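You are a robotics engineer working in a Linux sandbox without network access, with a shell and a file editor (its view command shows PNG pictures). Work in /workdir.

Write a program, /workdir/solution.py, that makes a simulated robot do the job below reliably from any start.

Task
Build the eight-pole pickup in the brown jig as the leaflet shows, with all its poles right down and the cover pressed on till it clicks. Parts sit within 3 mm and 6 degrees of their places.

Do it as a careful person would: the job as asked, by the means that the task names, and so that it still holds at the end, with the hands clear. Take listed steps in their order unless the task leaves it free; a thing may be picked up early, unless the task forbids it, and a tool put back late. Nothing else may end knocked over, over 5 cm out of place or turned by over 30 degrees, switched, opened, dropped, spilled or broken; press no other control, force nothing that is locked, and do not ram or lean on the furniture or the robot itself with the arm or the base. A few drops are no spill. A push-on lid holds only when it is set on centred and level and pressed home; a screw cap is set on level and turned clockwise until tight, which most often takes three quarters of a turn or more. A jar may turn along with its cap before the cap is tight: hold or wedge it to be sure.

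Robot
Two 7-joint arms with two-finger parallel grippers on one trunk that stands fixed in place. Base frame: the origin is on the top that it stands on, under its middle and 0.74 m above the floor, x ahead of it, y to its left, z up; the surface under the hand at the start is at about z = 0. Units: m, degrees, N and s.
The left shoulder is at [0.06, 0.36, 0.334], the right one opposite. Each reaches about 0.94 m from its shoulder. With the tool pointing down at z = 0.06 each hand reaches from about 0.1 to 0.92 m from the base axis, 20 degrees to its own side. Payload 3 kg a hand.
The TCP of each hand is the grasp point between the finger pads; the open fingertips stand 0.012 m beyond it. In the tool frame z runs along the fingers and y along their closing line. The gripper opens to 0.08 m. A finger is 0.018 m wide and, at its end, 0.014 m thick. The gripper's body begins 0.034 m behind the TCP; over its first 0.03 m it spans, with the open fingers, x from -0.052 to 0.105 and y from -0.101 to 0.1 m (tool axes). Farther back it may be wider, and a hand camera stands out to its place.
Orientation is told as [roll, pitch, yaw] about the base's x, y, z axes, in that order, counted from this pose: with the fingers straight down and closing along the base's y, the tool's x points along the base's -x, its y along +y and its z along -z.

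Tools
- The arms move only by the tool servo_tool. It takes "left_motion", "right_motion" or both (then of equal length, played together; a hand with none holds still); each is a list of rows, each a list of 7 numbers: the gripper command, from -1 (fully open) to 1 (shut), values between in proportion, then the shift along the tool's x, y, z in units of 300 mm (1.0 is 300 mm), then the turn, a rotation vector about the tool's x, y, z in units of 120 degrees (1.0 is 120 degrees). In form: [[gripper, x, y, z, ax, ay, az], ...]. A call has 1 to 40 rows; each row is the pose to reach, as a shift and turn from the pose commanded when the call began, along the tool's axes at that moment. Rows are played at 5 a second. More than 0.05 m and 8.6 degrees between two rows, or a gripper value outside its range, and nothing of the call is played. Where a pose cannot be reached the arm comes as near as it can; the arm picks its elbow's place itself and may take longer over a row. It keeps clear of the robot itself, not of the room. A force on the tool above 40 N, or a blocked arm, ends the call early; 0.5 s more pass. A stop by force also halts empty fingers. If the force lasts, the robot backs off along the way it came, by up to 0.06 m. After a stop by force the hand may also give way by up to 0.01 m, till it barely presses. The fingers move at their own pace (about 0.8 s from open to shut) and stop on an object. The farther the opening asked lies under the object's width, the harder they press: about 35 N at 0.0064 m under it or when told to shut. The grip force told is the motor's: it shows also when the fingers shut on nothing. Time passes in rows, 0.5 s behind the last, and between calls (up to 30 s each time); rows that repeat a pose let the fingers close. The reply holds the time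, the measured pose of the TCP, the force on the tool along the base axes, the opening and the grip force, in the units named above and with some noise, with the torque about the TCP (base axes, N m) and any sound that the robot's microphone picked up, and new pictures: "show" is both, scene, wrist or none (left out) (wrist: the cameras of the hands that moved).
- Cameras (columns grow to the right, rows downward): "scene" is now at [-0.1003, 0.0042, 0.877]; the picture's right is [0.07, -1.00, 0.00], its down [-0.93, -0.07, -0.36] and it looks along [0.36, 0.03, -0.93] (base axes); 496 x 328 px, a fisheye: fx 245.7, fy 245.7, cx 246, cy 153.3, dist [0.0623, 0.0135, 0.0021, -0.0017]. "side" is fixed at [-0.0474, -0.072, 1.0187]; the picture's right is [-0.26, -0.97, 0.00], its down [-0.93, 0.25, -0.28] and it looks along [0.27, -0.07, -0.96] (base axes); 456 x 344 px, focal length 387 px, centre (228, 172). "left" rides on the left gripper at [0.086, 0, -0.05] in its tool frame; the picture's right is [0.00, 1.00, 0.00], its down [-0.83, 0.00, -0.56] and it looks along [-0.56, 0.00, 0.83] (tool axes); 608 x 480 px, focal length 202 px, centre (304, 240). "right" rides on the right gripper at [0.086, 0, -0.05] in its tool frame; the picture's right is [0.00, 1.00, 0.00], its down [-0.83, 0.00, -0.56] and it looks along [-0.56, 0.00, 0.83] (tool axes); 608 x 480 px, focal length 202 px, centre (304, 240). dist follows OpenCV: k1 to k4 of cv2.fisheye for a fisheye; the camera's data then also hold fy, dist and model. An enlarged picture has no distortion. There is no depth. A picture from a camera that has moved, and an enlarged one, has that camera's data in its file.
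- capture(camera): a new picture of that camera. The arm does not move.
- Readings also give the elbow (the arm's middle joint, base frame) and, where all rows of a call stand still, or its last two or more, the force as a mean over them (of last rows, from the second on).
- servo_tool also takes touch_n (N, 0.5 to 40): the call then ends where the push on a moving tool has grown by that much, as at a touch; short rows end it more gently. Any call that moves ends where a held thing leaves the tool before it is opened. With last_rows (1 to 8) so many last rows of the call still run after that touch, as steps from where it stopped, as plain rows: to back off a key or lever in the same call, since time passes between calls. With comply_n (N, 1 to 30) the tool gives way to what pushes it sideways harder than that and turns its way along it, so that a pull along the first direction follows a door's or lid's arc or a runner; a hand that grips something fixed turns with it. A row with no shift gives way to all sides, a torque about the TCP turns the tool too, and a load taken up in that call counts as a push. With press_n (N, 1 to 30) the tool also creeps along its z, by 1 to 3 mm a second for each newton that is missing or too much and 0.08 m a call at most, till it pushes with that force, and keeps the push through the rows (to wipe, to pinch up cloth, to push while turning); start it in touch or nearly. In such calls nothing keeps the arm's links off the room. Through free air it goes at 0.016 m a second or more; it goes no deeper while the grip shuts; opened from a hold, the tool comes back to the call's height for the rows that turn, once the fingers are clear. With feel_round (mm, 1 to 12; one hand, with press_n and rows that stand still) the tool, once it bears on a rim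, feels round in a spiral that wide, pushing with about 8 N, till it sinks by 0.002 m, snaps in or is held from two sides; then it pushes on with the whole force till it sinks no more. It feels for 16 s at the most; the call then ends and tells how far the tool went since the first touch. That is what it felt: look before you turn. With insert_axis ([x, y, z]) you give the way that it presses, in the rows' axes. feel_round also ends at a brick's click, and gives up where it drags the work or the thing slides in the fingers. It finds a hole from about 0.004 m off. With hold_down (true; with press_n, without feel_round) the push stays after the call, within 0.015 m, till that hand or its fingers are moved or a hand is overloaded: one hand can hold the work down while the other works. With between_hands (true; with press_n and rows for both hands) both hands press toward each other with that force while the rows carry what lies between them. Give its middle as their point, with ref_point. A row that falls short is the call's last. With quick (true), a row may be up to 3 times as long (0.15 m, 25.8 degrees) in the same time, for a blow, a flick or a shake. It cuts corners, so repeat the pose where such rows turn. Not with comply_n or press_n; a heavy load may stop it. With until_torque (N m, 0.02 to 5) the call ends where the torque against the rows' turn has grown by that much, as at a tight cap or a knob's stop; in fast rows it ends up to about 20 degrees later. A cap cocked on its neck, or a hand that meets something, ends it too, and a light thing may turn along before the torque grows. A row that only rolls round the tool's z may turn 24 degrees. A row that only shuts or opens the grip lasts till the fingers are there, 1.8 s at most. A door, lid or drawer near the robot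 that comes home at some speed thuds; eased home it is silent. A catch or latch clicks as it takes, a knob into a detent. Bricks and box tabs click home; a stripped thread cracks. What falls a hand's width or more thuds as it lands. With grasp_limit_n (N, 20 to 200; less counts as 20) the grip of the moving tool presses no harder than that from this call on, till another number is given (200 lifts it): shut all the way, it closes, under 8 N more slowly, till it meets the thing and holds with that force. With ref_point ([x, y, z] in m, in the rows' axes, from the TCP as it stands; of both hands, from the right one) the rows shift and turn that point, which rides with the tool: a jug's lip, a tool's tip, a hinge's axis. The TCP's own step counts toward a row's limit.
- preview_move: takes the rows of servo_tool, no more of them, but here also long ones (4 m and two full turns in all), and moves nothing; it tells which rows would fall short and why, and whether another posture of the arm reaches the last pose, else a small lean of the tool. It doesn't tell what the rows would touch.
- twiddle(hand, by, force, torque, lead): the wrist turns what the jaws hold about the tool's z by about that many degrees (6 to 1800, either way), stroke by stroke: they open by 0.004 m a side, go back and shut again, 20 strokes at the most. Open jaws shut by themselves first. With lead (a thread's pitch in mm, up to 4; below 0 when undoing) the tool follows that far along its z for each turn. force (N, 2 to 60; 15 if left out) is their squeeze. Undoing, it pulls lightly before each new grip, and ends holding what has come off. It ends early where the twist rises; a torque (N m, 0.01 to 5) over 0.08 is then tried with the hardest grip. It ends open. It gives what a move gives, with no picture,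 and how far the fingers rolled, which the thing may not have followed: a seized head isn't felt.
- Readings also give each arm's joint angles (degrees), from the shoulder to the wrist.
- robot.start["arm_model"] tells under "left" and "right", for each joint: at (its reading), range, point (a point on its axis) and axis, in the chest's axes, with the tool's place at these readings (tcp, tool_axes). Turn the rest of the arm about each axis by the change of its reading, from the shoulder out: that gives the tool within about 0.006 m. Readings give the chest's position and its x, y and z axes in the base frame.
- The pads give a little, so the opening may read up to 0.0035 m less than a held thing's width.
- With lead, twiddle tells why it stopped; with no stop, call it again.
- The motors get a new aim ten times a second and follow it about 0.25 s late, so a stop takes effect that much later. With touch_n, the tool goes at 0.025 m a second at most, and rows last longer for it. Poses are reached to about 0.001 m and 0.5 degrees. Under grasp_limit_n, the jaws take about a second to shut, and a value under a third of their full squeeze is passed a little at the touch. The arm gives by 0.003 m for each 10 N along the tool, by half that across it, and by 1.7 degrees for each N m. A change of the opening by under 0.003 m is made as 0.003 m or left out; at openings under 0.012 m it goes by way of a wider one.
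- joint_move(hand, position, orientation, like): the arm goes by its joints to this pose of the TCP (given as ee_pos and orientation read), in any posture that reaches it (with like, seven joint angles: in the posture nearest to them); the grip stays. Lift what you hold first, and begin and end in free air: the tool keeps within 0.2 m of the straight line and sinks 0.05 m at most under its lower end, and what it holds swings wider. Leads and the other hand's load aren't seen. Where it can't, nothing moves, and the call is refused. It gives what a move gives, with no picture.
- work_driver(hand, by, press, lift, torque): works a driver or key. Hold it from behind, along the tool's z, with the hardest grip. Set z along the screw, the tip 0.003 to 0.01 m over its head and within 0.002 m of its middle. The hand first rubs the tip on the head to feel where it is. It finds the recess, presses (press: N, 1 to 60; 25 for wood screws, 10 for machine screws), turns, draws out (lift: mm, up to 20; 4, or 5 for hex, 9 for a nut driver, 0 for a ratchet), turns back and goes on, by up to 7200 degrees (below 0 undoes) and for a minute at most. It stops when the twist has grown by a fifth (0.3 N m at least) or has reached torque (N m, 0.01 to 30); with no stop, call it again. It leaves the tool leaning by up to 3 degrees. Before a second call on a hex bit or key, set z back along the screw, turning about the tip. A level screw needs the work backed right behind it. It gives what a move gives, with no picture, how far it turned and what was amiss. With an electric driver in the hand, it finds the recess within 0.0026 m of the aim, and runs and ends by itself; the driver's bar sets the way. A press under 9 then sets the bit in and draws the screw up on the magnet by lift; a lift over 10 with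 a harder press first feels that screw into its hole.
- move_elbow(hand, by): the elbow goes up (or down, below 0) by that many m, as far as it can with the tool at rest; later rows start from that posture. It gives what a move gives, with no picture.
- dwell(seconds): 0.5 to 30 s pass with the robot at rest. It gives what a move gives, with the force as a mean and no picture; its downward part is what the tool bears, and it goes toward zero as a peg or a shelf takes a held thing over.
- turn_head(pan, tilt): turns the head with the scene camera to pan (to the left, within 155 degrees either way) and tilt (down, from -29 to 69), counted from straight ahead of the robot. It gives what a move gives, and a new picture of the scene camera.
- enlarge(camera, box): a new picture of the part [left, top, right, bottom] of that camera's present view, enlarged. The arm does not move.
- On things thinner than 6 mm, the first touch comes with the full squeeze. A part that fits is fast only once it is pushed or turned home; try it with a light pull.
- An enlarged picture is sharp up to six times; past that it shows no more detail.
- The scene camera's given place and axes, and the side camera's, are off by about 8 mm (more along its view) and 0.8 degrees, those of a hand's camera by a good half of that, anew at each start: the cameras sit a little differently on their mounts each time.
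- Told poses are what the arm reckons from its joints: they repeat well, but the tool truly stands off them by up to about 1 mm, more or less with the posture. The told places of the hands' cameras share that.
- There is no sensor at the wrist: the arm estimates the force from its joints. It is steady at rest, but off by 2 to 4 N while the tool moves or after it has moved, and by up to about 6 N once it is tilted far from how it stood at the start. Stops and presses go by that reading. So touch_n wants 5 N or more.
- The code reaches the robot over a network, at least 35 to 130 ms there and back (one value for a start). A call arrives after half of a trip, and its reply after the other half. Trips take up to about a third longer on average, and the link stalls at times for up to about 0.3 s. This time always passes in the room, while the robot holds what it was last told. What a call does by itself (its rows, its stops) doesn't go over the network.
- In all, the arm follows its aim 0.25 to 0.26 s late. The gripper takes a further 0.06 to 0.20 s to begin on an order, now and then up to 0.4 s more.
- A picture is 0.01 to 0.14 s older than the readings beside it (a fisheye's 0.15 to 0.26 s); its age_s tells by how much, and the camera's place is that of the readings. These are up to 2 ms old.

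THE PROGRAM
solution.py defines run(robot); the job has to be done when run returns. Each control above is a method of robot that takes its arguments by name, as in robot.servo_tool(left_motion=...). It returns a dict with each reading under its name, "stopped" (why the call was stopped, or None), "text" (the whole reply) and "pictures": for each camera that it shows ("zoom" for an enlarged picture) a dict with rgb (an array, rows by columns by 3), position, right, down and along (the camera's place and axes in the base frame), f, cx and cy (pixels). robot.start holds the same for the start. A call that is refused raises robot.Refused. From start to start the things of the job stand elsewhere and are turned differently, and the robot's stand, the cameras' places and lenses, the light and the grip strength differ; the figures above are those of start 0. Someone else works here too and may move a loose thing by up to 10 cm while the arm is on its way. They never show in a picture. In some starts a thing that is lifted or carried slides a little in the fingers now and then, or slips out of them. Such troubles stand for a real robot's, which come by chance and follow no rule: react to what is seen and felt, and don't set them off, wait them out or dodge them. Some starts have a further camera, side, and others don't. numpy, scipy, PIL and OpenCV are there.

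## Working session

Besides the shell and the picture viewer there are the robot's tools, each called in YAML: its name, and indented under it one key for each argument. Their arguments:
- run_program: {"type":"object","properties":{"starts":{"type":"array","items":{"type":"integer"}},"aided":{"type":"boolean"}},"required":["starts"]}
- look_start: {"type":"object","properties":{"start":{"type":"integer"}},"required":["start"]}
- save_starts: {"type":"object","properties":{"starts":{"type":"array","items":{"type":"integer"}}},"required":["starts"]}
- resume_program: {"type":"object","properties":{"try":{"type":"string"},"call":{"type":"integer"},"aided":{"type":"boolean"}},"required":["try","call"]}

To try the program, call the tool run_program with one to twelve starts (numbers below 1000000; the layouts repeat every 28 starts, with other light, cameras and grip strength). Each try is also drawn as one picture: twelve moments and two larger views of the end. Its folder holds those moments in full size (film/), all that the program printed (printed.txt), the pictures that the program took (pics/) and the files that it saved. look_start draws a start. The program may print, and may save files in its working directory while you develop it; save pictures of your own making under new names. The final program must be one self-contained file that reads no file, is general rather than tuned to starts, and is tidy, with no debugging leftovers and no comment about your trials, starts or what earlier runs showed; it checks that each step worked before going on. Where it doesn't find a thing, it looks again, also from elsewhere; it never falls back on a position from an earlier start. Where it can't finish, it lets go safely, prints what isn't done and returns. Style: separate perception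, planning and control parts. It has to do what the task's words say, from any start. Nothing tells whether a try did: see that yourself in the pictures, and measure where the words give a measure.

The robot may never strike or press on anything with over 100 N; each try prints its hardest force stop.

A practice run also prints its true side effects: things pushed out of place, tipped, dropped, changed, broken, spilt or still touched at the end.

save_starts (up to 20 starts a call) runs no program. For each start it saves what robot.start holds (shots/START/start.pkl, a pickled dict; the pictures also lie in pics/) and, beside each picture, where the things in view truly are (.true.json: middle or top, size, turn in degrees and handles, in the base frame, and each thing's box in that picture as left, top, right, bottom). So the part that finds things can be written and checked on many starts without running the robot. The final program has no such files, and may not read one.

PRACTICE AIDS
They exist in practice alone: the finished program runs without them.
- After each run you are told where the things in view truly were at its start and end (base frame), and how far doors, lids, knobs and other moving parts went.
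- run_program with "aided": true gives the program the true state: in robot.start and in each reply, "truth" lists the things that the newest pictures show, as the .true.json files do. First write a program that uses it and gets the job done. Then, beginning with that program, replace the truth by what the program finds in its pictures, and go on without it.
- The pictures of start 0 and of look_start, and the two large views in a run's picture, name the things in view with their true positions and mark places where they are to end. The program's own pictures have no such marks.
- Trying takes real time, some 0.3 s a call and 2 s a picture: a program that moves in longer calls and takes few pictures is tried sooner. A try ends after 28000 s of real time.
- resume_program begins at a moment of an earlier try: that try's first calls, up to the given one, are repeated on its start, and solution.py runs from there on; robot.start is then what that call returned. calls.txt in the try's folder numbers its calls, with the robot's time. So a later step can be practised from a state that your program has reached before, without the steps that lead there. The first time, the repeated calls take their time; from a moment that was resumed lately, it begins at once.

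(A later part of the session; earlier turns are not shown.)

View /workdir/v/leaf.png

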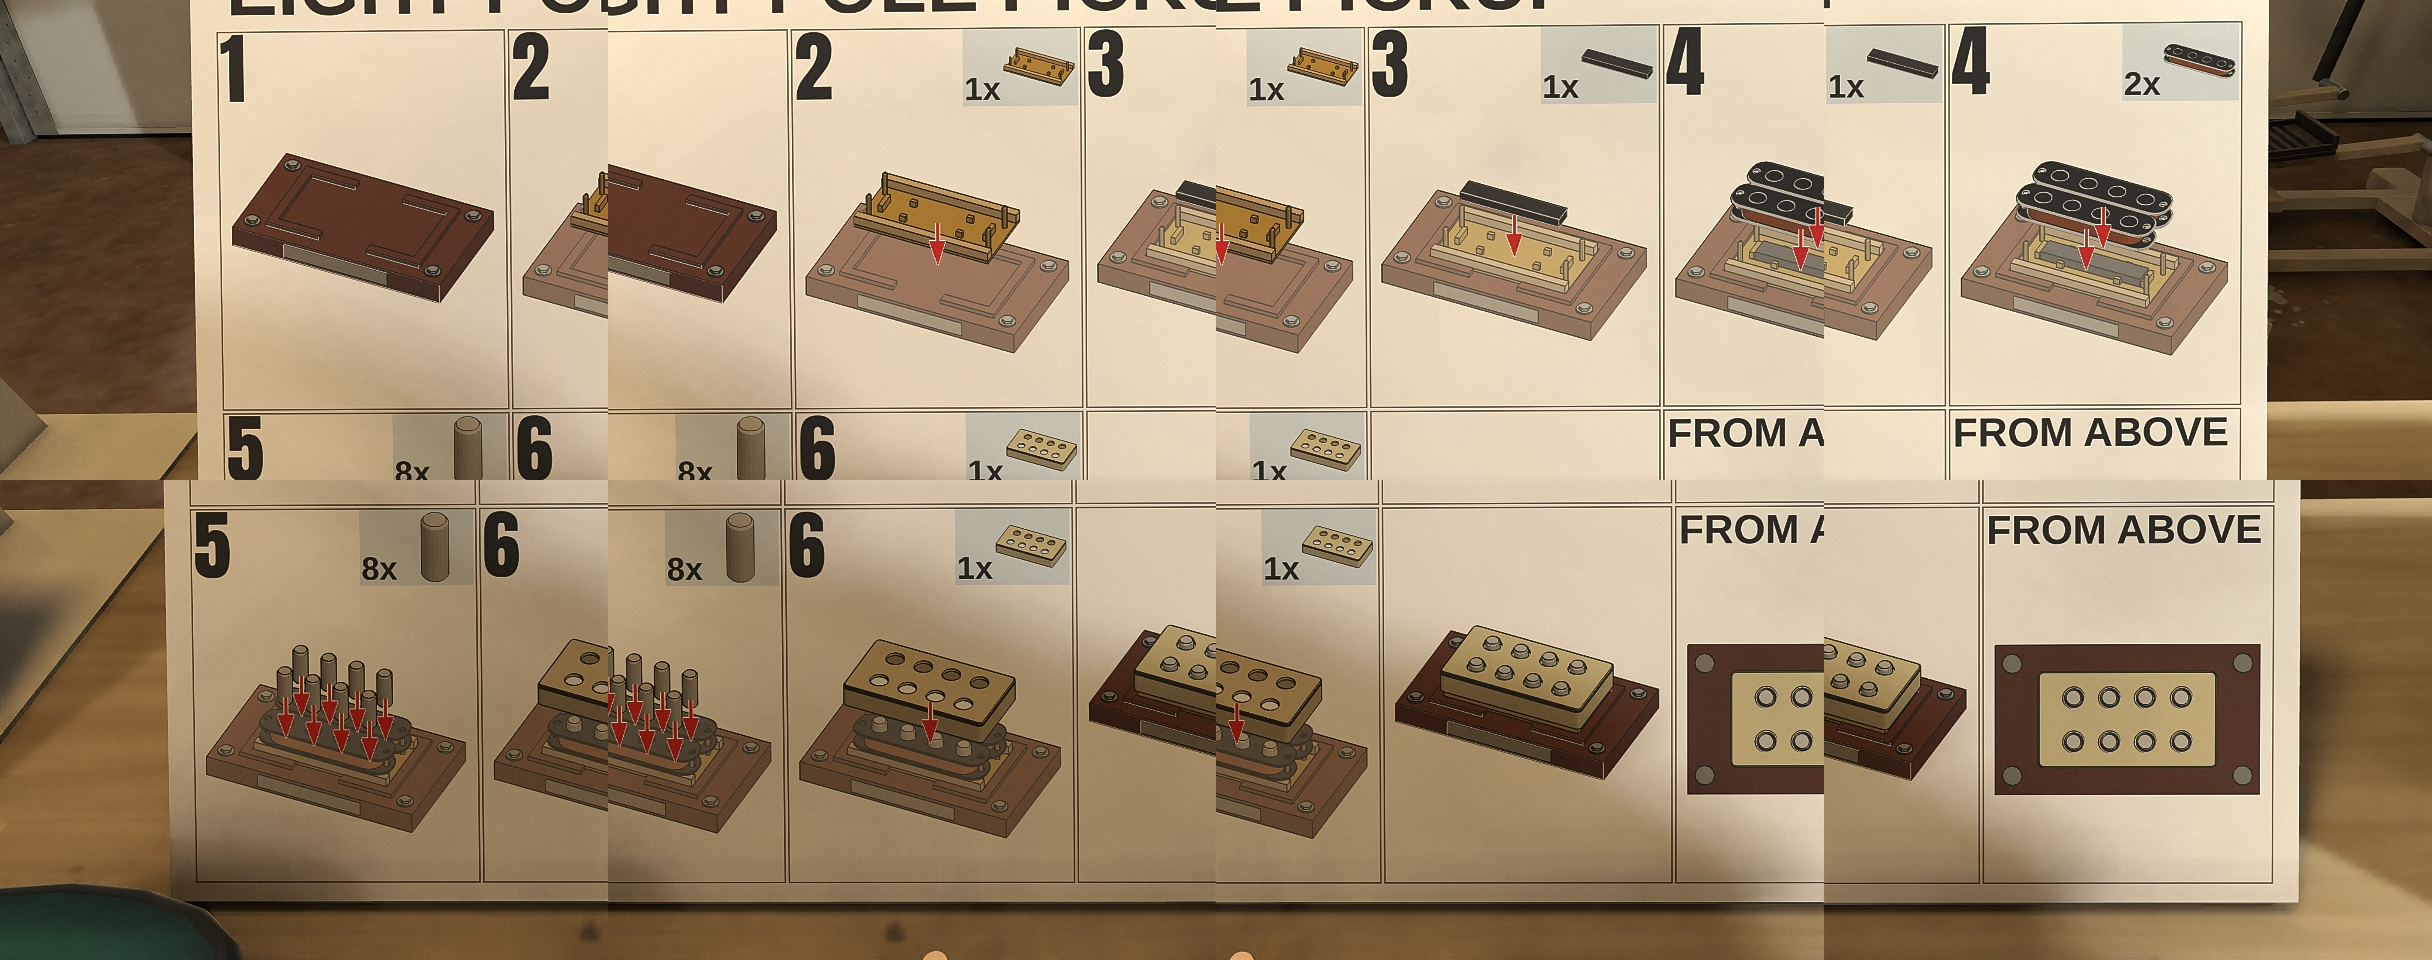

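View /workdir/v/parts.png

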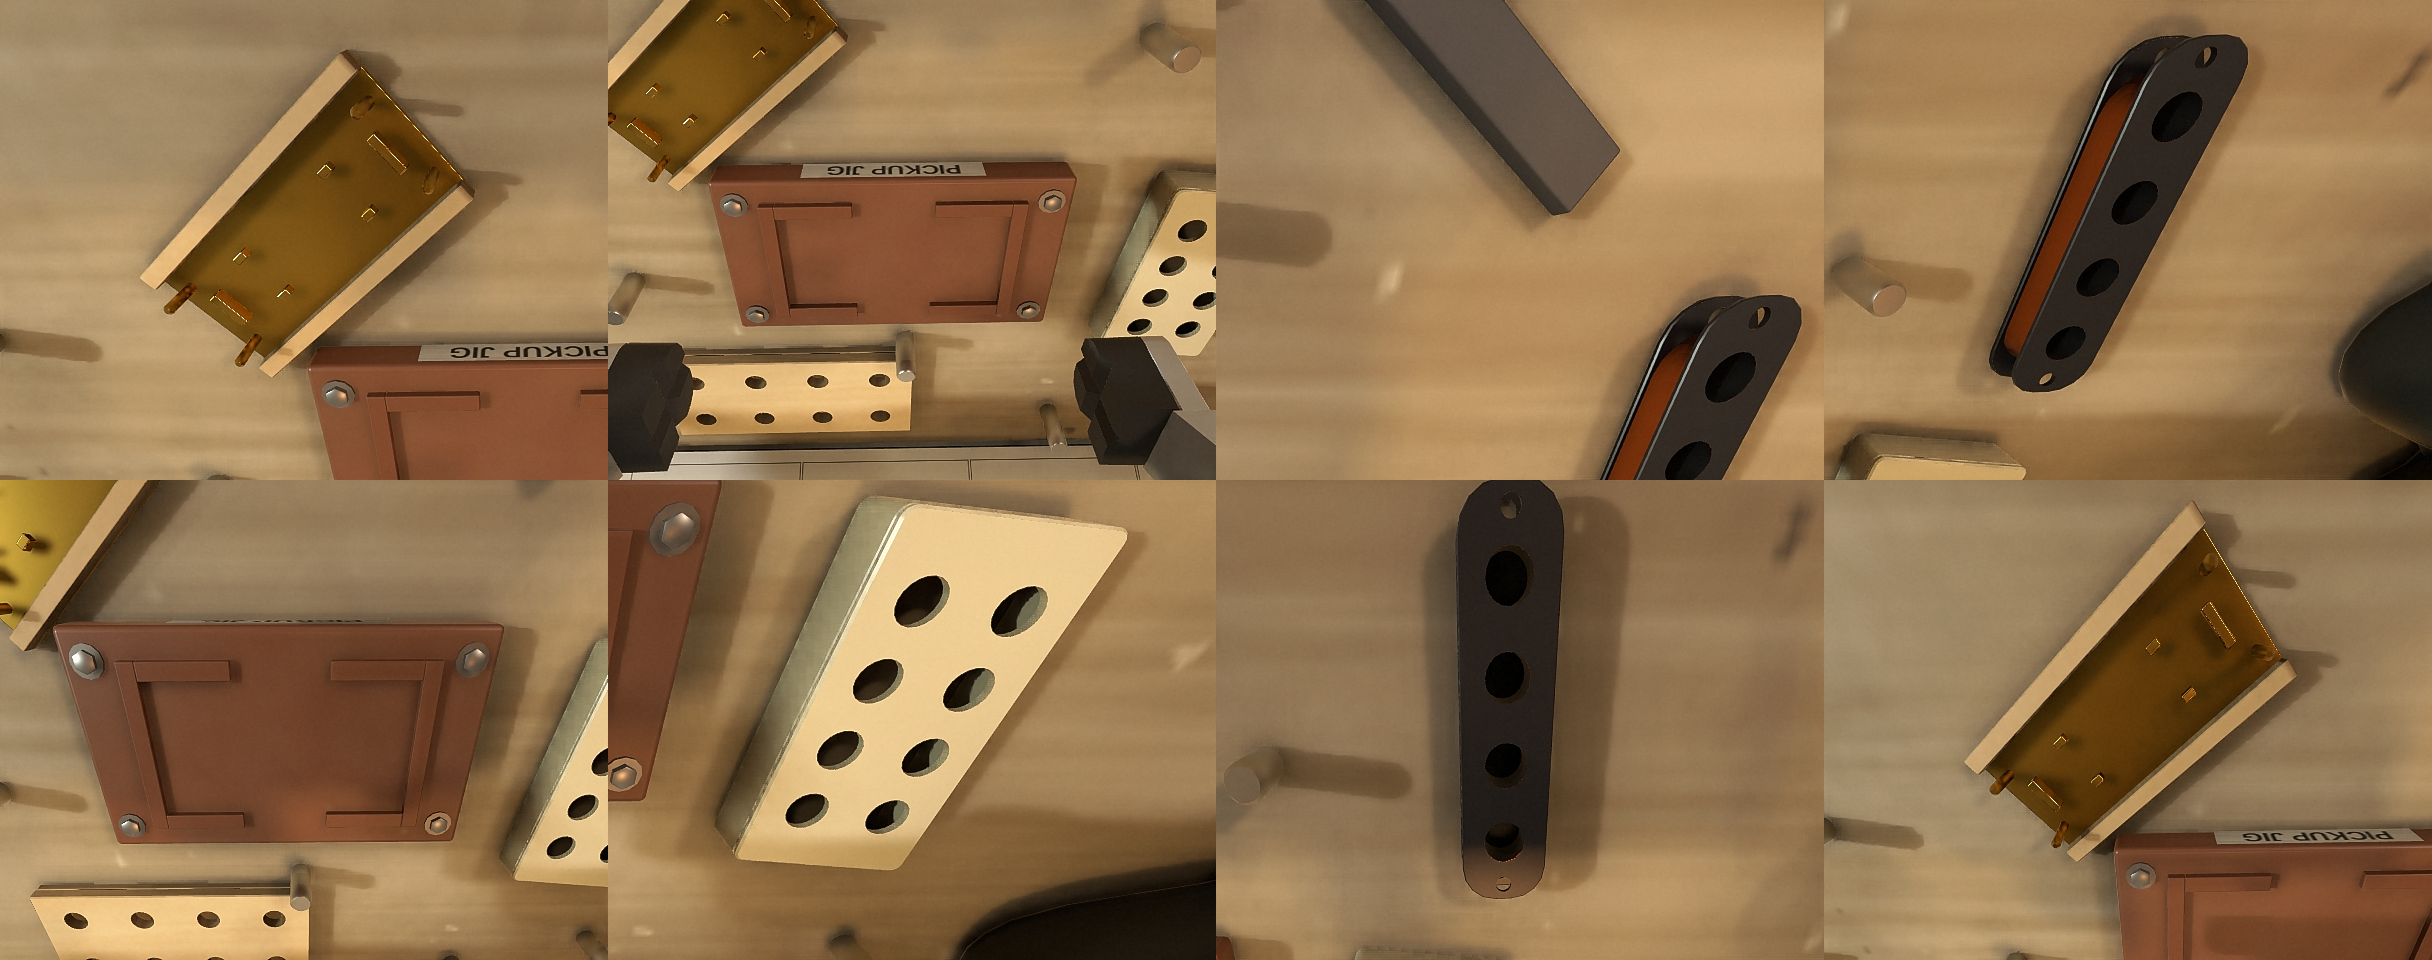

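```bash
cd /workdir; cat > explib.py <<'E'
import numpy as np, cv2, pickle
from scipy.spatial.transform import Rotation as Rot
R0=np.diag([-1.,1,-1])
LOG=[]
def rot_of(o): return Rot.from_euler('xyz',o,degrees=True).as_matrix()@R0
def rows_to(st,hand,p,o,g,step=0.04,ang=7):
    p0=np.array(st[hand+'_ee_pos']); Ra=rot_of(st[hand+'_orientation']); Rb=rot_of(o)
    d=Ra.T@(np.array(p)-p0); w=Rot.from_matrix(Ra.T@Rb).as_rotvec()
    n=int(max(np.linalg.norm(d)/step,np.degrees(np.linalg.norm(w))/ang))+1
    return [[g,*(d*k/n/0.3),*(np.degrees(w)*k/n/120)] for k in range(1,n+1)]
def move(robot,hand,p,o,st,g=-1,step=0.04,**kw):
    rows=rows_to(st,hand,p,o,g,step)
    rows+= [rows[-1]]*2
    r=robot.servo_tool(**{hand+'_motion':rows},**kw)
    print(hand,np.round(p,4),np.round(o,1),'->',r[hand+'_ee_pos'],r[hand+'_orientation'],r[hand+'_joint angles'],r['stopped'],r[hand+'_contact_force'],r[hand+'_grip_width'])
    return r
def campic(st,hand):
    R=rot_of(st[hand+'_orientation']); p=np.array(st[hand+'_ee_pos'])
    return p+R@[0.086,0,-0.05], R@[0,1,0], R@[-0.8265,0,-0.563], R@[-0.563,0,0.8265]
def zoom(robot,st,hand,P,k=6,tag=''):
    c,r,d,a=campic(st,hand); v=np.array(P)-c
    u=304+202*(v@r)/(v@a); w=240+202*(v@d)/(v@a)
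    W=608/k; H=480/k
    l=min(max(u-W/2,0),608-W); t=min(max(w-H/2,0),480-H)
    z=robot.enlarge(camera=hand,box=[l,t,l+W,t+H])
    LOG.append(dict(tag=tag,hand=hand,st={k:v for k,v in st.items() if k!='pictures'},pic=z['pictures']['zoom'],truth=z.get('truth')))
    return z
def save(): pickle.dump(LOG,open('log.pkl','wb'))
def look_pose(P,yaw,pitch,dist,el=12):
    """tool pose such that the camera sees P at el degrees from tool z towards the fingers"""
    R=rot_of([0,pitch,yaw]); v=R@np.array([-np.sin(np.radians(el)),0,np.cos(np.radians(el))])
    c=np.array(P)-v*dist
    return c-R@[0.086,0,-0.05]
E
cat explib.py > solution.py; cat >> solution.py <<'E'
def run(robot):
    st=robot.start
    print(st['truth'])
    st=move(robot,'left',[0.36,-0.15,0.30],[0,0,0],st)
    J=[0.315,-0.185,0.014]
    for yaw,pitch,dist,el in [(0,0,.16,10),(0,0,.18,38),(-45,0,.16,25),(-90,0,.16,10),(-90,0,.18,35),(-140,0,.16,20),(-90,10,.2,0),(0,10,.2,0),(45,0,.16,20),(80,0,.17,30)]:
        st=move(robot,'left',look_pose(J,yaw,pitch,dist,el),[0,pitch,yaw],st)
        zoom(robot,st,'left',J,3,'jig')
        zoom(robot,st,'left',[0.246,-0.26,0.009],4,'base')
        zoom(robot,st,'left',[0.34,-0.066,0.012],4,'cover')
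    st=move(robot,'left',[0.33,-0.15,0.12],[0,0,0],st)
    for name,P,y0 in (('base',[0.246,-0.26,0.009],-50),('coil',[0.225,-0.043,0.006],0),('magnet',[0.143,-0.117,0.003],-30),('pole',[0.236,-0.106,0.012],0)):
        for yaw,dist,el in ((y0,.14,15),(y0+45,.16,35),(y0-45,.14,25),(y0-90,.16,40)):
            st=move(robot,'left',look_pose(P,yaw,0,dist,el),[0,0,yaw],st)
            zoom(robot,st,'left',P,6 if name=='pole' else 3.3,name)
    st=move(robot,'left',[0.33,-0.15,0.12],[0,0,0],st)
    for g in (-1,-0.3,0.4,1):
        st=move(robot,'left',[0.33,-0.15,0.12],[0,0,0],st,g=g)
        st=robot.dwell(seconds=1)
        zoom(robot,st,'left',st['left_ee_pos'],{-1:2,-0.3:3,0.4:4,1:6}[g],'finger')
    print(st['text'])
    # fine steps
    for d in [(0.3,0,0)]*4+[(-0.3,0,0)]*4+[(0,0.3,0)]*4+[(0,-0.3,0)]*4+[(0,0,0.5)]*3+[(0,0,0)]*2:
        st=robot.servo_tool(left_motion=[[1,d[0]/300,d[1]/300,d[2]/300,0,0,0]]*2)
        print(d,st['clock'],st['left_ee_pos'],st['left_orientation'],st['left_contact_force'])
    r=robot.preview_move(left_motion=rows_to(st,'left',[0.32,-0.5,0.02],[0,0,0],-1)); print(r)
    r=robot.preview_move(right_motion=rows_to(st,'right',[0.22,-0.3,0.02],[0,0,0],-1)); print(r)
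    save()
E
```

```text
(no output)
```

run_program:
  starts: [0]
  aided: true

```text
start 0: the program ran to its end; ended at 109 s after 110 calls; force stops 0; side effects: none; picture: runs/005_start0/film.png
truly, at the start (base frame, m): brass baseplate middle [0.246, -0.26, 0.009], turned 130.0 degrees; flat ceramic magnet middle [0.143, -0.117, 0.003], turned -122.0 degrees; wound copper coil middle [0.225, -0.043, 0.006], turned 2.0 degrees; wound copper coil middle [0.111, -0.219, 0.006], turned 71.0 degrees; steel pole piece middle [0.341, -0.415, 0.012], turned -29.0 degrees; steel pole piece middle [0.435, -0.035, 0.012], turned -109.0 degrees; steel pole piece middle [0.454, -0.104, 0.012], turned 95.0 degrees; steel pole piece middle [0.281, -0.369, 0.012], turned 123.0 degrees; steel pole piece middle [0.346, -0.313, 0.012], turned 35.0 degrees; steel pole piece middle [0.389, -0.189, 0.012], turned -40.0 degrees; cream pickup cover middle [0.34, -0.066, 0.008], turned -6.0 degrees; boxed tuner set middle [0.3, -0.575, 0.017], turned -90.0 degrees; pickup leaflet middle [0.581, -0.15, 0.133], turned -90.0 degrees; carton leaflet middle [0.504, -0.72, 0.133], turned -90.0 degrees; boxed knob set middle [0.3, -0.7, 0.015], turned -90.0 degrees; boxed pickup middle [0.225, -0.46, 0.018], turned 0.0 degrees
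truly, at the end (base frame, m): brass baseplate middle [0.246, -0.26, 0.009], turned 130.0 degrees; flat ceramic magnet middle [0.143, -0.117, 0.003], turned -122.0 degrees; wound copper coil middle [0.225, -0.043, 0.006], turned 2.0 degrees; wound copper coil middle [0.111, -0.219, 0.006], turned 71.0 degrees; steel pole piece middle [0.341, -0.415, 0.012], turned -29.0 degrees; steel pole piece middle [0.435, -0.035, 0.012], turned -109.0 degrees; steel pole piece middle [0.454, -0.104, 0.012], turned 95.0 degrees; steel pole piece middle [0.281, -0.369, 0.012], turned 123.0 degrees; steel pole piece middle [0.346, -0.313, 0.012], turned 35.0 degrees; steel pole piece middle [0.389, -0.189, 0.012], turned -40.0 degrees; cream pickup cover middle [0.34, -0.066, 0.008], turned -6.0 degrees; boxed tuner set middle [0.3, -0.575, 0.017], turned -90.0 degrees; pickup leaflet middle [0.581, -0.15, 0.133], turned -90.0 degrees; carton leaflet middle [0.504, -0.72, 0.133], turned -90.0 degrees; boxed knob set middle [0.3, -0.7, 0.015], turned -90.0 degrees; boxed pickup middle [0.225, -0.46, 0.018], turned 0.0 degrees
truly, parts that move: brown shipping carton left top flap turns from 90 (shut) to 0 (open) degrees: 0 at the start, 0 to 0 on the way, 0 at the end
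 and 0.0 degrees; no clear posture reaches the last pose from here; it does with the tool turned by [0.0, 30.0, 0.0] degrees about the base axes)', 'truth': [{'name': 'brass baseplate', 'centre': [0.246, -0.26, 0.009], 'size': [0.09, 0.047, 0.018], 'yaw': 130.0, 'tilt': 0, 'foot_top_z': [0.0, 0.018]}, {'name': 'flat ceramic magnet', 'centre': [0.143, -0.117, 0.003], 'size': [0.066, 0.012, 0.006], 'yaw': -122.0, 'tilt': 0, 'foot_top_z': [0.0, 0.006]}, {'name': 'wound copper coil', 'centre': [0.225, -0.043, 0.006], 'size': [0.089, 0.022, 0.012], 'yaw': 2.0, 'tilt': 0, 'foot_top_z': [0.0, 0.012]}, {'name': 'wound copper coil', 'centre': [0.111, -0.219, 0.006], 'size': [0.089, 0.022, 0.012], 'yaw': 71.0, 'tilt': 0, 'foot_top_z': [0.0, 0.012]}, {'name': 'steel pole piece', 'centre': [0.341, -0.415, 0.012], 'size': [0.01, 0.01, 0.024], 'yaw': -29.0, 'tilt': 0, 'foot_top_z': [0.0, 0.024]}, {'name': 'steel pole piece', 'centre': [0.435, -0.035, 0.012], 'size': [0.01, 0.01, 0.024], 'yaw': -109.0, 'tilt': 0, 'foot_top_z': [0.0, 0.024]}, {'name': 'steel pole piece', 'centre': [0.454, -0.104, 0.012], 'size': [0.01, 0.01, 0.024], 'yaw': 95.0, 'tilt': 0, 'foot_top_z': [0.0, 0.024]}, {'name': 'steel pole piece', 'centre': [0.281, -0.369, 0.012], 'size': [0.01, 0.01, 0.024], 'yaw': 123.0, 'tilt': 0, 'foot_top_z': [0.0, 0.024]}, {'name': 'steel pole piece', 'centre': [0.346, -0.313, 0.012], 'size': [0.01, 0.01, 0.024], 'yaw': 35.0, 'tilt': 0, 'foot_top_z': [0.0, 0.024]}, {'name': 'steel pole piece', 'centre': [0.389, -0.189, 0.012], 'size': [0.01, 0.01, 0.024], 'yaw': -40.0, 'tilt': 0, 'foot_top_z': [0.0, 0.024]}, {'name': 'cream pickup cover', 'centre': [0.34, -0.066, 0.008], 'size': [0.094, 0.052, 0.016], 'yaw': -6.0, 'tilt': 0, 'foot_top_z': [0.0, 0.016]}, {'name': 'boxed tuner set',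 'centre': [0.3, -0.575, 0.017], 'size': [0.1, 0.05, 0.034], 'yaw': -90.0, 'tilt': 0, 'foot_top_z': [0.0, 0.034]}, {'name': 'pickup leaflet', 'centre': [0.581, -0.15, 0.133], 'size': [0.42, 0.193, 0.265], 'yaw': -90.0, 'tilt': 0, 'foot_top_z': [0.0, 0.265]}, {'name': 'carton leaflet', 'centre': [0.504, -0.72, 0.133], 'size': [0.42, 0.193, 0.265], 'yaw': -90.0, 'tilt': 0, 'foot_top_z': [0.0, 0.265]}, {'name': 'boxed knob set', 'centre': [0.3, -0.7, 0.015], 'size': [0.075, 0.045, 0.03], 'yaw': -90.0, 'tilt': 0, 'foot_top_z': [0.0, 0.03]}, {'name': 'boxed pickup', 'centre': [0.225, -0.46, 0.018], 'size': [0.09, 0.052, 0.036], 'yaw': 0.0, 'tilt': 0, 'foot_top_z': [0.0, 0.036]}], 'pictures': {}}
```

```bash
cd /workdir; tail -n +2 runs/005_start0/printed.txt | sed "s/'truth'.*//" | cut -c1-1500 | grep -v "^right\|^chest\|^head"; ls runs/005_start0; python3 - <<'E'
import cv2,pickle,numpy as np
L=pickle.load(open('runs/005_start0/log.pkl','rb'))
print(len(L))
ims=[l['pic']['rgb'][:,:,::-1] for l in L if l['tag']=='finger']
cv2.imwrite('v/t.png',np.vstack([np.hstack(ims[:2]),np.hstack(ims[2:])]))
ims=[l['pic']['rgb'][:,:,::-1] for l in L if l['tag']=='jig']
cv2.imwrite('v/t2.png',cv2.resize(np.vstack([np.hstack(ims[:3]),np.hstack(ims[3:6]),np.hstack(ims[6:9])]),None,fx=.75,fy=.75,interpolation=cv2.INTER_AREA))
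E
```

```text
left [ 0.36 -0.15  0.3 ] [0 0 0] -> [0.3602, -0.1497, 0.2998] [0.0, 0.0, 0.0] [45.2, 9.4, 15.0, 111.7, -2.8, 59.2, 61.5] None [0.3, -1.1, -1.6] 0.08
left [ 0.3732 -0.185   0.1216] [0 0 0] -> [0.3729, -0.1851, 0.122] [0.0, 0.0, 0.0] [48.1, 30.5, 12.6, 109.6, -9.7, 41.0, 66.4] None [0.3, 0.6, -0.8] 0.08
left [ 0.2902 -0.185   0.1058] [0 0 0] -> [0.2905, -0.1854, 0.1061] [0.0, 0.0, 0.0] [53.4, 27.4, 13.6, 118.0, -10.7, 35.7, 74.4] None [-1.0, 0.8, 1.5] 0.08
left [ 0.328 -0.198  0.109] [  0   0 -45] -> [0.3274, -0.1979, 0.1087] [0.0, -0.1, -45.2] [44.0, 31.9, 21.0, 111.7, -17.4, 39.3, 30.6] None [-3.9, -0.4, -0.5] 0.08
left [ 0.315  -0.2432  0.1216] [  0   0 -90] -> [0.3155, -0.2428, 0.1212] [0.1, 0.1, -89.7] [41.0, 37.8, 29.0, 102.2, -24.4, 46.4, -7.7] None [-0.7, 1.1, -0.5] 0.08
left [ 0.315  -0.1678  0.1114] [  0   0 -90] -> [0.3153, -0.1681, 0.1117] [-0.3, 0.0, -90.2] [34.0, 29.3, 30.3, 118.5, -23.2, 38.1, -10.6] None [-1.3, -4.3, 0.9] 0.08
left [ 0.291  -0.2051  0.1144] [   0    0 -140] -> [0.2913, -0.205, 0.1139] [0.1, 0.2, -139.7] [31.1, 35.4, 38.3, 112.5, -32.1, 43.0, -51.2] None [-0.2, 0.6, -1.0] 0.08
left [ 0.315  -0.2957  0.1468] [  0  10 -90] -> [0.3144, -0.2958, 0.1473] [-0.3, 9.7, -90.2] [50.7, 48.1, 26.6, 76.8, -24.0, 69.9, -8.7] None [-2.1, -0.4, -0.5] 0.08
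left [ 0.4257 -0.185   0.1468] [ 0 10  0] -> [0.4258, -0.1856, 0.1478] [0.0, 9.7, -0.1] [41.6, 34.9, 14.9, 96.9, -0.8, 54.8, 54.7] None [-0.7, 0.8, -1.4] 0.08
left [ 0.3371 -0.1629  0.1144] [ 0  0 45] -> [0.3369, -0.1625, 0.1148] [-0.1, 0.1, 44.8] [57.8, 25.6, 4.2, 118.5, -3.1, 36.0, 109.0] None [-0.6, -2.0, -1.1] 0.08
left [ 0.3152 -0.184   0.1112] [ 0  0 80] -> [0.3156, -0.1846, 0.1106] [0.0, -0.2, 80.4] [110.6, 39.8, -48.0, 113.4, 41.3, 45.8, 119.0] None [-2.4, 1.1, -0.3] 0.08
left [ 0.33 -0.15  0.12] [0 0 0] -> [0.3299, -0.1498, 0.1203] [0.1, 0.2, -0.1] [98.7, 28.8, -36.8, 120.3, 27.4, 39.4, 43.5] None [-1.5, -3.0, -0.5] 0.08
left [ 0.278  -0.2981  0.0942] [  0   0 -50] -> [0.2778, -0.2976, 0.0939] [0.0, 0.2, -49.9] [50.4, 45.9, 25.4, 91.3, -24.1, 48.5, 35.3] None [-0.3, 0.7, -0.8] 0.08
left [ 0.2402 -0.2595  0.0901] [ 0  0 -5] -> [0.2408, -0.2595, 0.0904] [-0.2, -0.4, -5.1] [57.4, 37.1, 17.4, 105.1, -16.7, 40.1, 79.3] None [-2.1, -1.0, -1.0] 0.08
left [ 0.2437 -0.2867  0.0859] [  0   0 -95] -> [0.2421, -0.2725, 0.0875] [-0.1, 0.0, -45.5] [51.6, 40.9, 24.5, 101.2, -23.4, 42.9, 42.7] None [-1.0, -1.3, -0.7] 0.08
left [ 0.2589 -0.2492  0.0816] [   0    0 -140] -> [0.2421, -0.2725, 0.0876] [-0.1, -0.1, -45.4] [51.6, 40.9, 24.5, 101.2, -23.4, 42.9, 42.8] None [-1.2, -1.1, -0.4] 0.08
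left [ 0.2748 -0.043   0.0912] [0 0 0] -> [0.2746, -0.0421, 0.0914] [0.2, -0.1, 0.2] [41.8, 13.4, 18.3, 145.4, -11.4, 22.4, 70.4] None [-3.9, -0.2, 0.5] 0.08
left [ 0.2209 -0.0471  0.0871] [ 0  0 45] -> [0.2209, -0.0472, 0.0881] [0.0, 0.2, 44.8] [53.9, 11.5, 13.2, 149.0, -7.0, 20.0, 118.3] None [0.2, -0.2, -0.6] 0.08
left [ 0.244  -0.062   0.0829] [  0   0 -45] -> [0.2436, -0.0622, 0.0823] [-0.2, 0.1, -44.8] [37.1, 16.6, 26.2, 144.1, -19.0, 22.1, 35.3] None [-1.8, -0.9, 0.5] 0.08
left [ 0.225  -0.0262  0.0786] [  0   0 -90] -> [0.2254, -0.0254, 0.0783] [0.3, 0.1, -90.2] [27.4, 13.9, 34.4, 151.1, -25.7, 19.0, -4.7] None [-0.4, -2.5, 0.4] 0.08
left [ 0.1861 -0.1419  0.0882] [  0   0 -30] -> [0.1864, -0.1427, 0.0884] [0.0, 0.1, -29.8] [50.6, 22.0, 23.4, 133.0, -18.4, 27.9, 59.1] None [-1.3, 0.3, -0.4] 0.08
left [ 0.1374 -0.1185  0.0841] [ 0  0 15] -> [0.1373, -0.1177, 0.085] [-0.1, 0.0, 14.7] [62.8, 17.5, 16.3, 140.1, -12.4, 23.4, 104.5] None [-1.7, -1.9, -1.6] 0.08
left [ 0.1499 -0.1429  0.0799] [  0   0 -75] -> [0.1497, -0.1437, 0.0789] [-0.1, 0.2, -74.9] [44.4, 25.1, 32.4, 133.3, -28.5, 28.3, 25.0] None [0.6, 0.5, -0.3] 0.08
left [ 0.1514 -0.1024  0.0756] [   0    0 -120] -> [0.1516, -0.1019, 0.0759] [0.3, -0.2, -120.0] [33.0, 23.3, 40.6, 140.6, -36.8, 25.5, -14.9] None [-1.3, -0.6, 0.8] 0.08
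left [ 0.2858 -0.106   0.0972] [0 0 0] -> [0.286, -0.1062, 0.097] [0.2, 0.3, 0.0] [44.3, 20.0, 18.6, 133.3, -12.7, 28.6, 73.1] None [-4.4, 0.1, -1.0] 0.08
left [ 0.2319 -0.1101  0.0931] [ 0  0 45] -> [0.2315, -0.1098, 0.0927] [-0.4, -0.3, 45.2] [63.3, 17.4, 6.1, 137.4, -5.3, 25.1, 119.1] None [0.3, -0.8, -0.7] 0.08
left [ 0.255  -0.125   0.0889] [  0   0 -45] -> [0.2548, -0.1256, 0.0889] [-0.3, 0.4, -45.2] [44.5, 22.4, 21.9, 132.0, -16.5, 28.5, 34.4] None [-3.6, 1.0, -1.2] 0.08
left [ 0.236  -0.0892  0.0846] [  0   0 -90] -> [0.2364, -0.0885, 0.0847] [0.4, -0.1, -89.8] [35.4, 19.5, 29.9, 139.9, -24.1, 24.8, -3.8] None [0.2, -2.1, -0.9] 0.08
left [ 0.33 -0.15  0.12] [0 0 0] -> [0.3296, -0.1506, 0.119] [0.0, 0.2, -0.1] [48.4, 23.9, 13.7, 121.3, -9.2, 35.9, 68.3] None [0.4, 1.5, -2.9] 0.08
left [ 0.33 -0.15  0.12] [0 0 0] -> [0.33, -0.1499, 0.1202] [0.0, 0.2, -0.1] [48.3, 23.7, 13.7, 121.4, -9.1, 35.9, 68.2] None [0.4, -0.5, -2.3] 0.08
left [ 0.33 -0.15  0.12] [0 0 0] -> [0.33, -0.1499, 0.1201] [0.1, -0.3, -0.1] [48.6, 23.7, 13.4, 121.5, -9.7, 35.7, 68.8] None [1.0, -1.3, -1.3] 0.0518
left [ 0.33 -0.15  0.12] [0 0 0] -> [0.3301, -0.1499, 0.12] [0.0, 0.2, -0.1] [48.3, 23.8, 13.7, 121.4, -9.1, 35.9, 68.2] None [1.1, 0.3, -1.6] 0.024
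left [ 0.33 -0.15  0.12] [0 0 0] -> [0.33, -0.1499, 0.12] [0.1, -0.3, 0.4] [48.7, 23.7, 13.3, 121.6, -9.7, 35.7, 69.2] None [1.2, -0.2, -1.3] 0.0
clock: 88.5
left_ee_pos: [0.33, -0.1499, 0.12]
left_orientation: [0.1, -0.3, 0.4]
left_contact_force: [1.3, -0.2, -1.3]
left_mean force: [1.16, -0.17, -1.27]
left_torque: [0.1, 0.11, -0.11]
left_grip_width: 0.0
left_finger_force: 27.4
left_joint angles: [48.7, 23.7, 13.3, 121.6, -9.7, 35.7, 69.2]
left_elbow: [0.178, 0.1971, 0.5909]
(0.3, 0, 0) 89.5 [0.33, -0.1499, 0.12] [0.1, -0.3, 0.4] [1.1, -0.2, -1.1]
(0.3, 0, 0) 90.5 [0.33, -0.1499, 0.12] [0.1, -0.3, 0.4] [1.2, -0.1, -1.2]
(0.3, 0, 0) 91.4 [0.3292, -0.1501, 0.12] [0.1, -0.3, 0.4] [1.3, -0.2, -0.9]
(0.3, 0, 0) 92.4 [0.3292, -0.15, 0.12] [0.1, -0.3, 0.4] [1.1, 0.0, -1.2]
(-0.3, 0, 0) 93.3 [0.3292, -0.15, 0.12] [0.1, -0.3, 0.4] [1.4, -0.2, -0.8]
(-0.3, 0, 0) 94.2 [0.3292, -0.15, 0.12] [0.1, -0.3, 0.4] [1.3, -0.2, -1.0]
(-0.3, 0, 0) 95.2 [0.33, -0.1498, 0.1198] [0.1, -0.3, 0.4] [0.1, -0.5, -1.4]
(-0.3, 0, 0) 96.1 [0.33, -0.1498, 0.1198] [0.1, -0.3, 0.4] [0.1, -0.5, -1.5]
(0, 0.3, 0) 97.1 [0.33, -0.1498, 0.1198] [0.1, -0.3, 0.4] [-0.3, -0.6, -1.6]
(0, 0.3, 0) 98.0 [0.33, -0.1498, 0.1198] [0.1, -0.3, 0.4] [0.2, -0.6, -1.2]
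(0, 0.3, 0) 99.1 [0.33, -0.1498, 0.1198] [0.1, -0.3, 0.4] [0.0, -0.5, -1.5]
(0, 0.3, 0) 100.0 [0.33, -0.1487, 0.12] [0.1, -0.3, 0.4] [-0.4, -0.7, -1.0]
(0, -0.3, 0) 100.9 [0.33, -0.1488, 0.12] [0.1, -0.3, 0.4] [-0.4, -0.9, -1.0]
(0, -0.3, 0) 101.9 [0.33, -0.15, 0.12] [0.1, -0.3, 0.4] [-0.4, 0.2, -0.7]
(0, -0.3, 0) 102.8 [0.33, -0.1499, 0.12] [0.1, -0.3, 0.4] [-0.5, 0.0, -0.7]
(0, -0.3, 0) 103.8 [0.33, -0.1499, 0.12] [0.1, -0.3, 0.4] [-0.5, 0.0, -0.9]
(0, 0, 0.5) 104.7 [0.33, -0.1499, 0.12] [0.1, -0.3, 0.4] [-0.5, 0.2, -0.7]
(0, 0, 0.5) 105.7 [0.33, -0.1497, 0.1187] [0.1, -0.3, 0.4] [0.4, 0.6, 0.4]
(0, 0, 0.5) 106.6 [0.33, -0.1497, 0.1188] [0.1, -0.3, 0.4] [0.4, 0.6, 0.2]
(0, 0, 0) 107.5 [0.33, -0.1497, 0.1188] [0.1, -0.3, 0.4] [0.3, 0.4, 0.3]
(0, 0, 0) 108.5 [0.33, -0.1497, 0.1188] [0.1, -0.3, 0.4] [0.2, 0.5, 0.3]
{'stopped': None, 'text': 'left hand would fall short: row 8, 9, 10 (row 8: the arm is stretched; short by 0.032 m and 0.0 degrees; no clear posture reaches the last pose from here)', 'left hand would fall short': 'row 8, 9, 10 (row 8: the arm is stretched; short by 0.032 m and 0.0 degrees; no clear posture reaches the last pose from here)', 
{'stopped': None, 'text': 'right hand would fall short: row 5, 6, 7, 8, 9, 10 (row 5: the arm would meet the other arm; short by 0.035 m and 0.0 degrees; no clear posture reaches the last pose from here; it does with the tool turned by [0.0, 30.0, 0.0] degrees about the base axes)', 'right hand would fall short': 'row 5, 6, 7, 8, 9, 10 (row 5: the arm would meet the other arm; short by 0.035 m and 0.0 degrees; no clear posture reaches the last pose from here; it does with the tool turned by [0.0, 30.0, 0.0] degrees about the base axes)', 
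calls.txt
film
film.png
log.pkl
pics
printed.txt
solution.py
50
```

View /workdir/v/t.png

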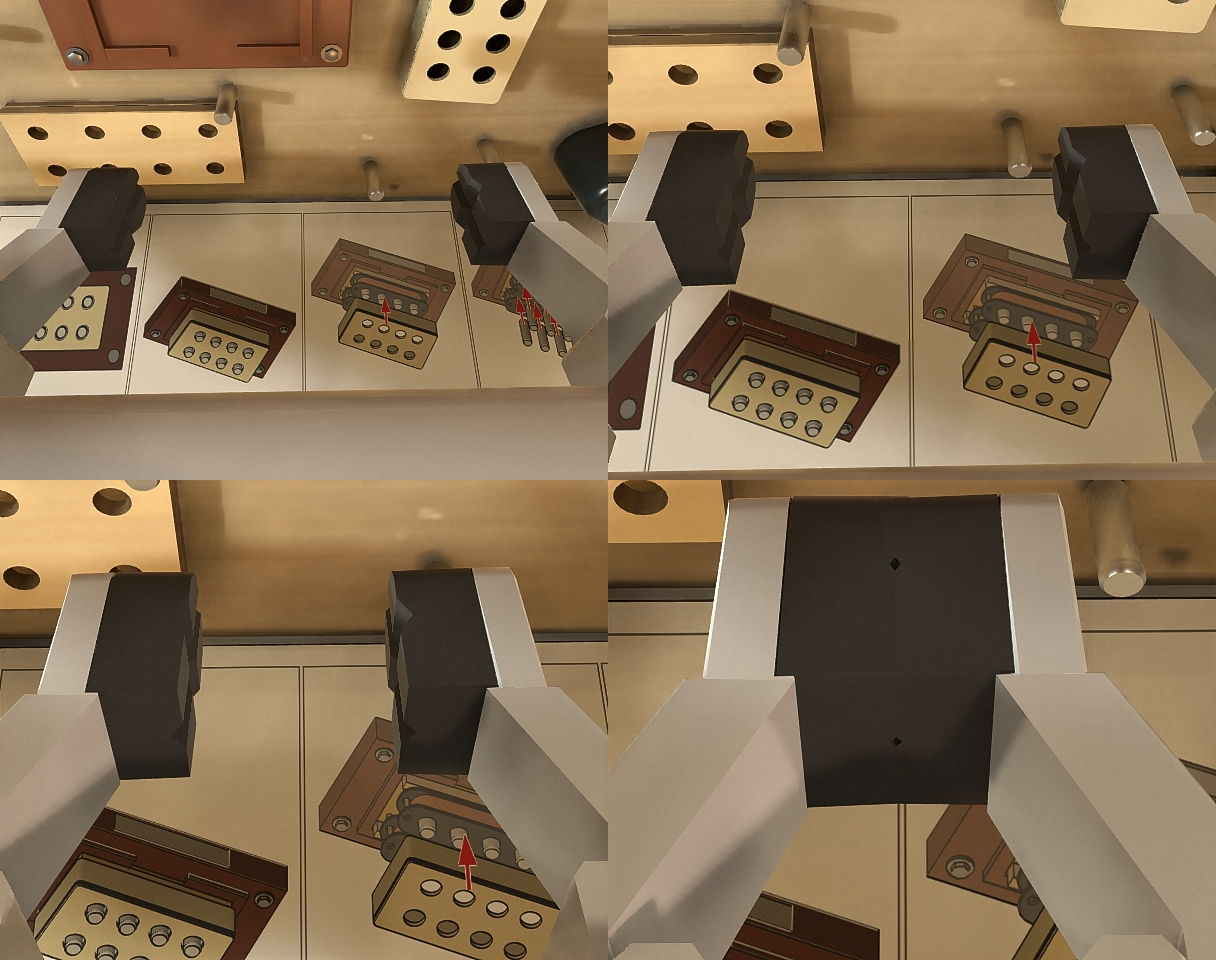

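View /workdir/v/t2.png

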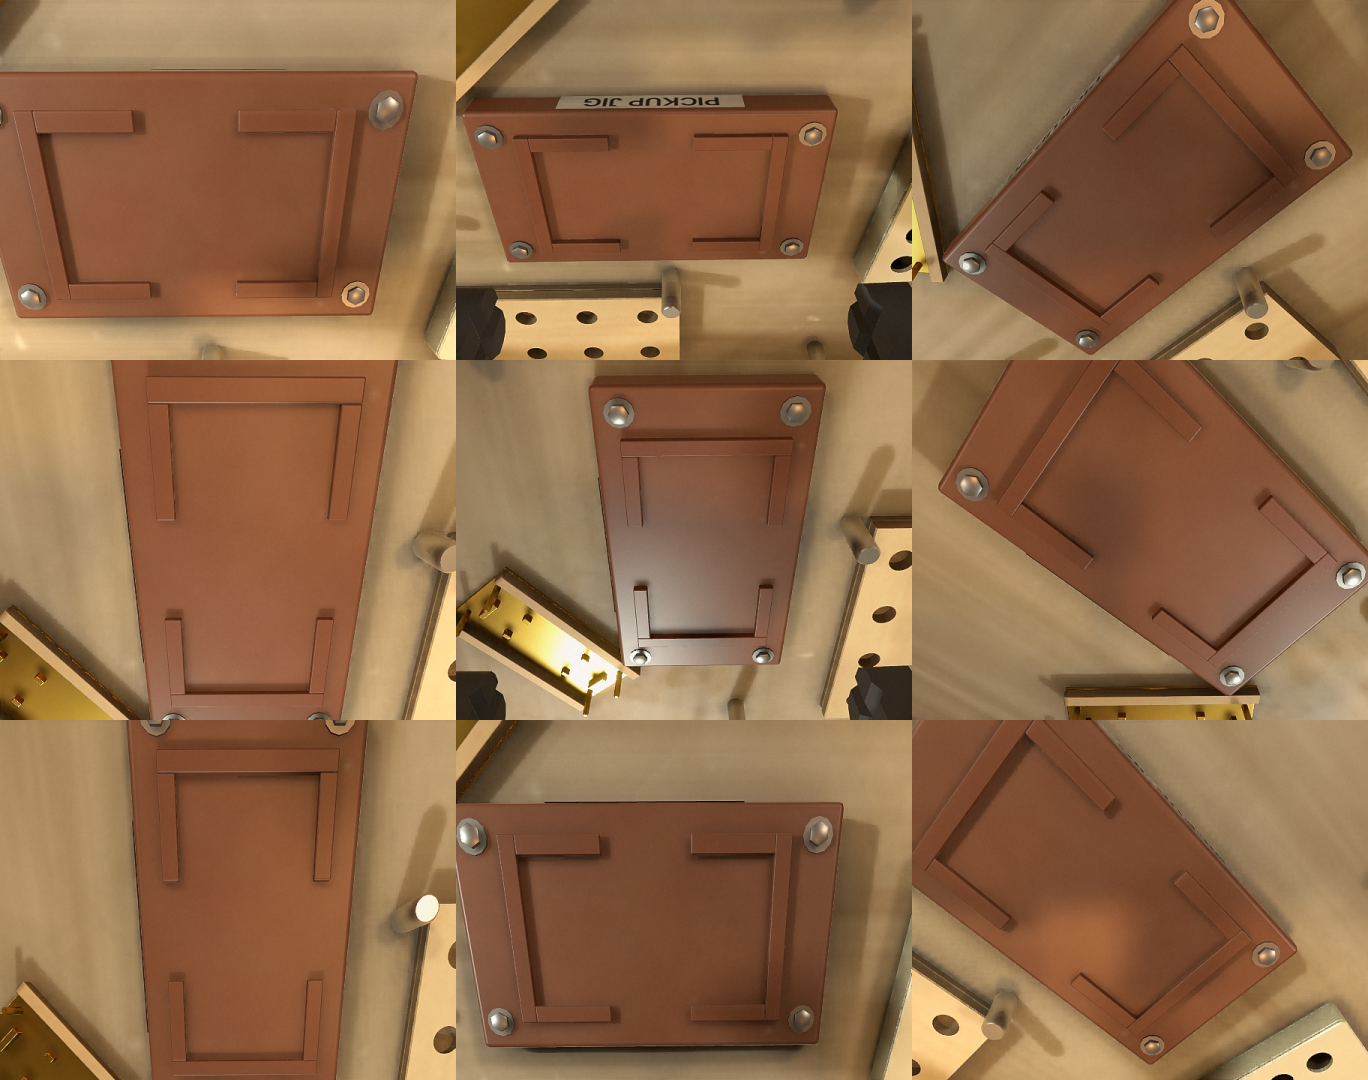

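```bash
cd /workdir; cat explib.py > solution.py; cat >> solution.py <<'E'
class Arm:
    def __init__(s,robot,hand):
        s.r=robot; s.h=hand; st=robot.start; s.p=np.array(st[hand+'_ee_pos']); s.R=rot_of(st[hand+'_orientation']); s.st=st
    def go(s,p,o,hold=0,step=0.04,**kw):
        Rb=rot_of(o); d=s.R.T@(np.array(p)-s.p); w=Rot.from_matrix(s.R.T@Rb).as_rotvec()
        n=int(max(np.linalg.norm(d)/step,np.degrees(np.linalg.norm(w))/7))+1
        rows=[[-1,*(d*k/n/0.3),*(np.degrees(w)*k/n/120)] for k in range(1,n+1)]
        rows+=[rows[-1]]*hold
        st=s.r.servo_tool(**{s.h+'_motion':rows},**kw); s.st=st
        print('d',np.round((np.array(p)-s.p)*1000,1),'hold',hold,'err',np.round((st[s.h+'_ee_pos']-np.array(p))*1000,1),np.round(np.array(st[s.h+'_orientation'])-o,1),st[s.h+'_contact_force'],st['clock'])
        s.p=np.array(p); s.R=Rb
def run(robot):
    a=Arm(robot,'left')
    a.go([0.36,-0.1,0.30],[0,0,0])
    a.go([0.32,-0.18,0.10],[0,0,-90])
    rng=np.random.default_rng(0)
    for size in (0.02,0.005,0.002,0.001):
      for hold in (0,3):
        for k in range(5):
            v=rng.normal(size=3); v*=size/np.linalg.norm(v)
            a.go(a.p+v,[0,0,-90],hold)
    print('down')
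    for k in range(6):
        a.go(a.p+[0,0,-0.004],[0,0,-90],0,step=0.002)
    print('rot')
    for k in range(6):
        a.go(a.p,[0,0,-90+0.2*(k+1)],0)
    for k in range(6):
        a.go(a.p+[0,0,0.003*(-1)**k],[0.2*(k+1),0,-90],0)
    print('small with z')
    for k in range(8):
        a.go(a.p+[0.0002,0,0.003*(-1)**k],[0,0,-90],0)
    print('small with excursion')
    for k in range(8):
        t=a.p+[0,0.0002,0]
        a.go(t+[0.003,0.003,0.003],[0,0,-90],0)
        a.go(t,[0,0,-90],0)
    a.go([0.32,-0.1,0.25],[0,0,-45])
    a.go([0.32,0.3,0.35],[0,0,0])
    st=a.st
    for P in ([0.10,-0.488,0.014],[0.133,-0.497,0.02],[0.204,-0.382,0.014],[0.193,-0.539,0.014],[0.232,-0.262,0.014],[0.32,-0.42,0.04]):
        for yaw in (-180,-135,-90,-45,0,45,90):
            rows=rows_to(st,'right',P,[0,0,yaw],-1,step=0.1,ang=20)
            r=robot.preview_move(right_motion=rows); print(P,yaw,r['text'][-230:])
E
```

```text
(no output)
```

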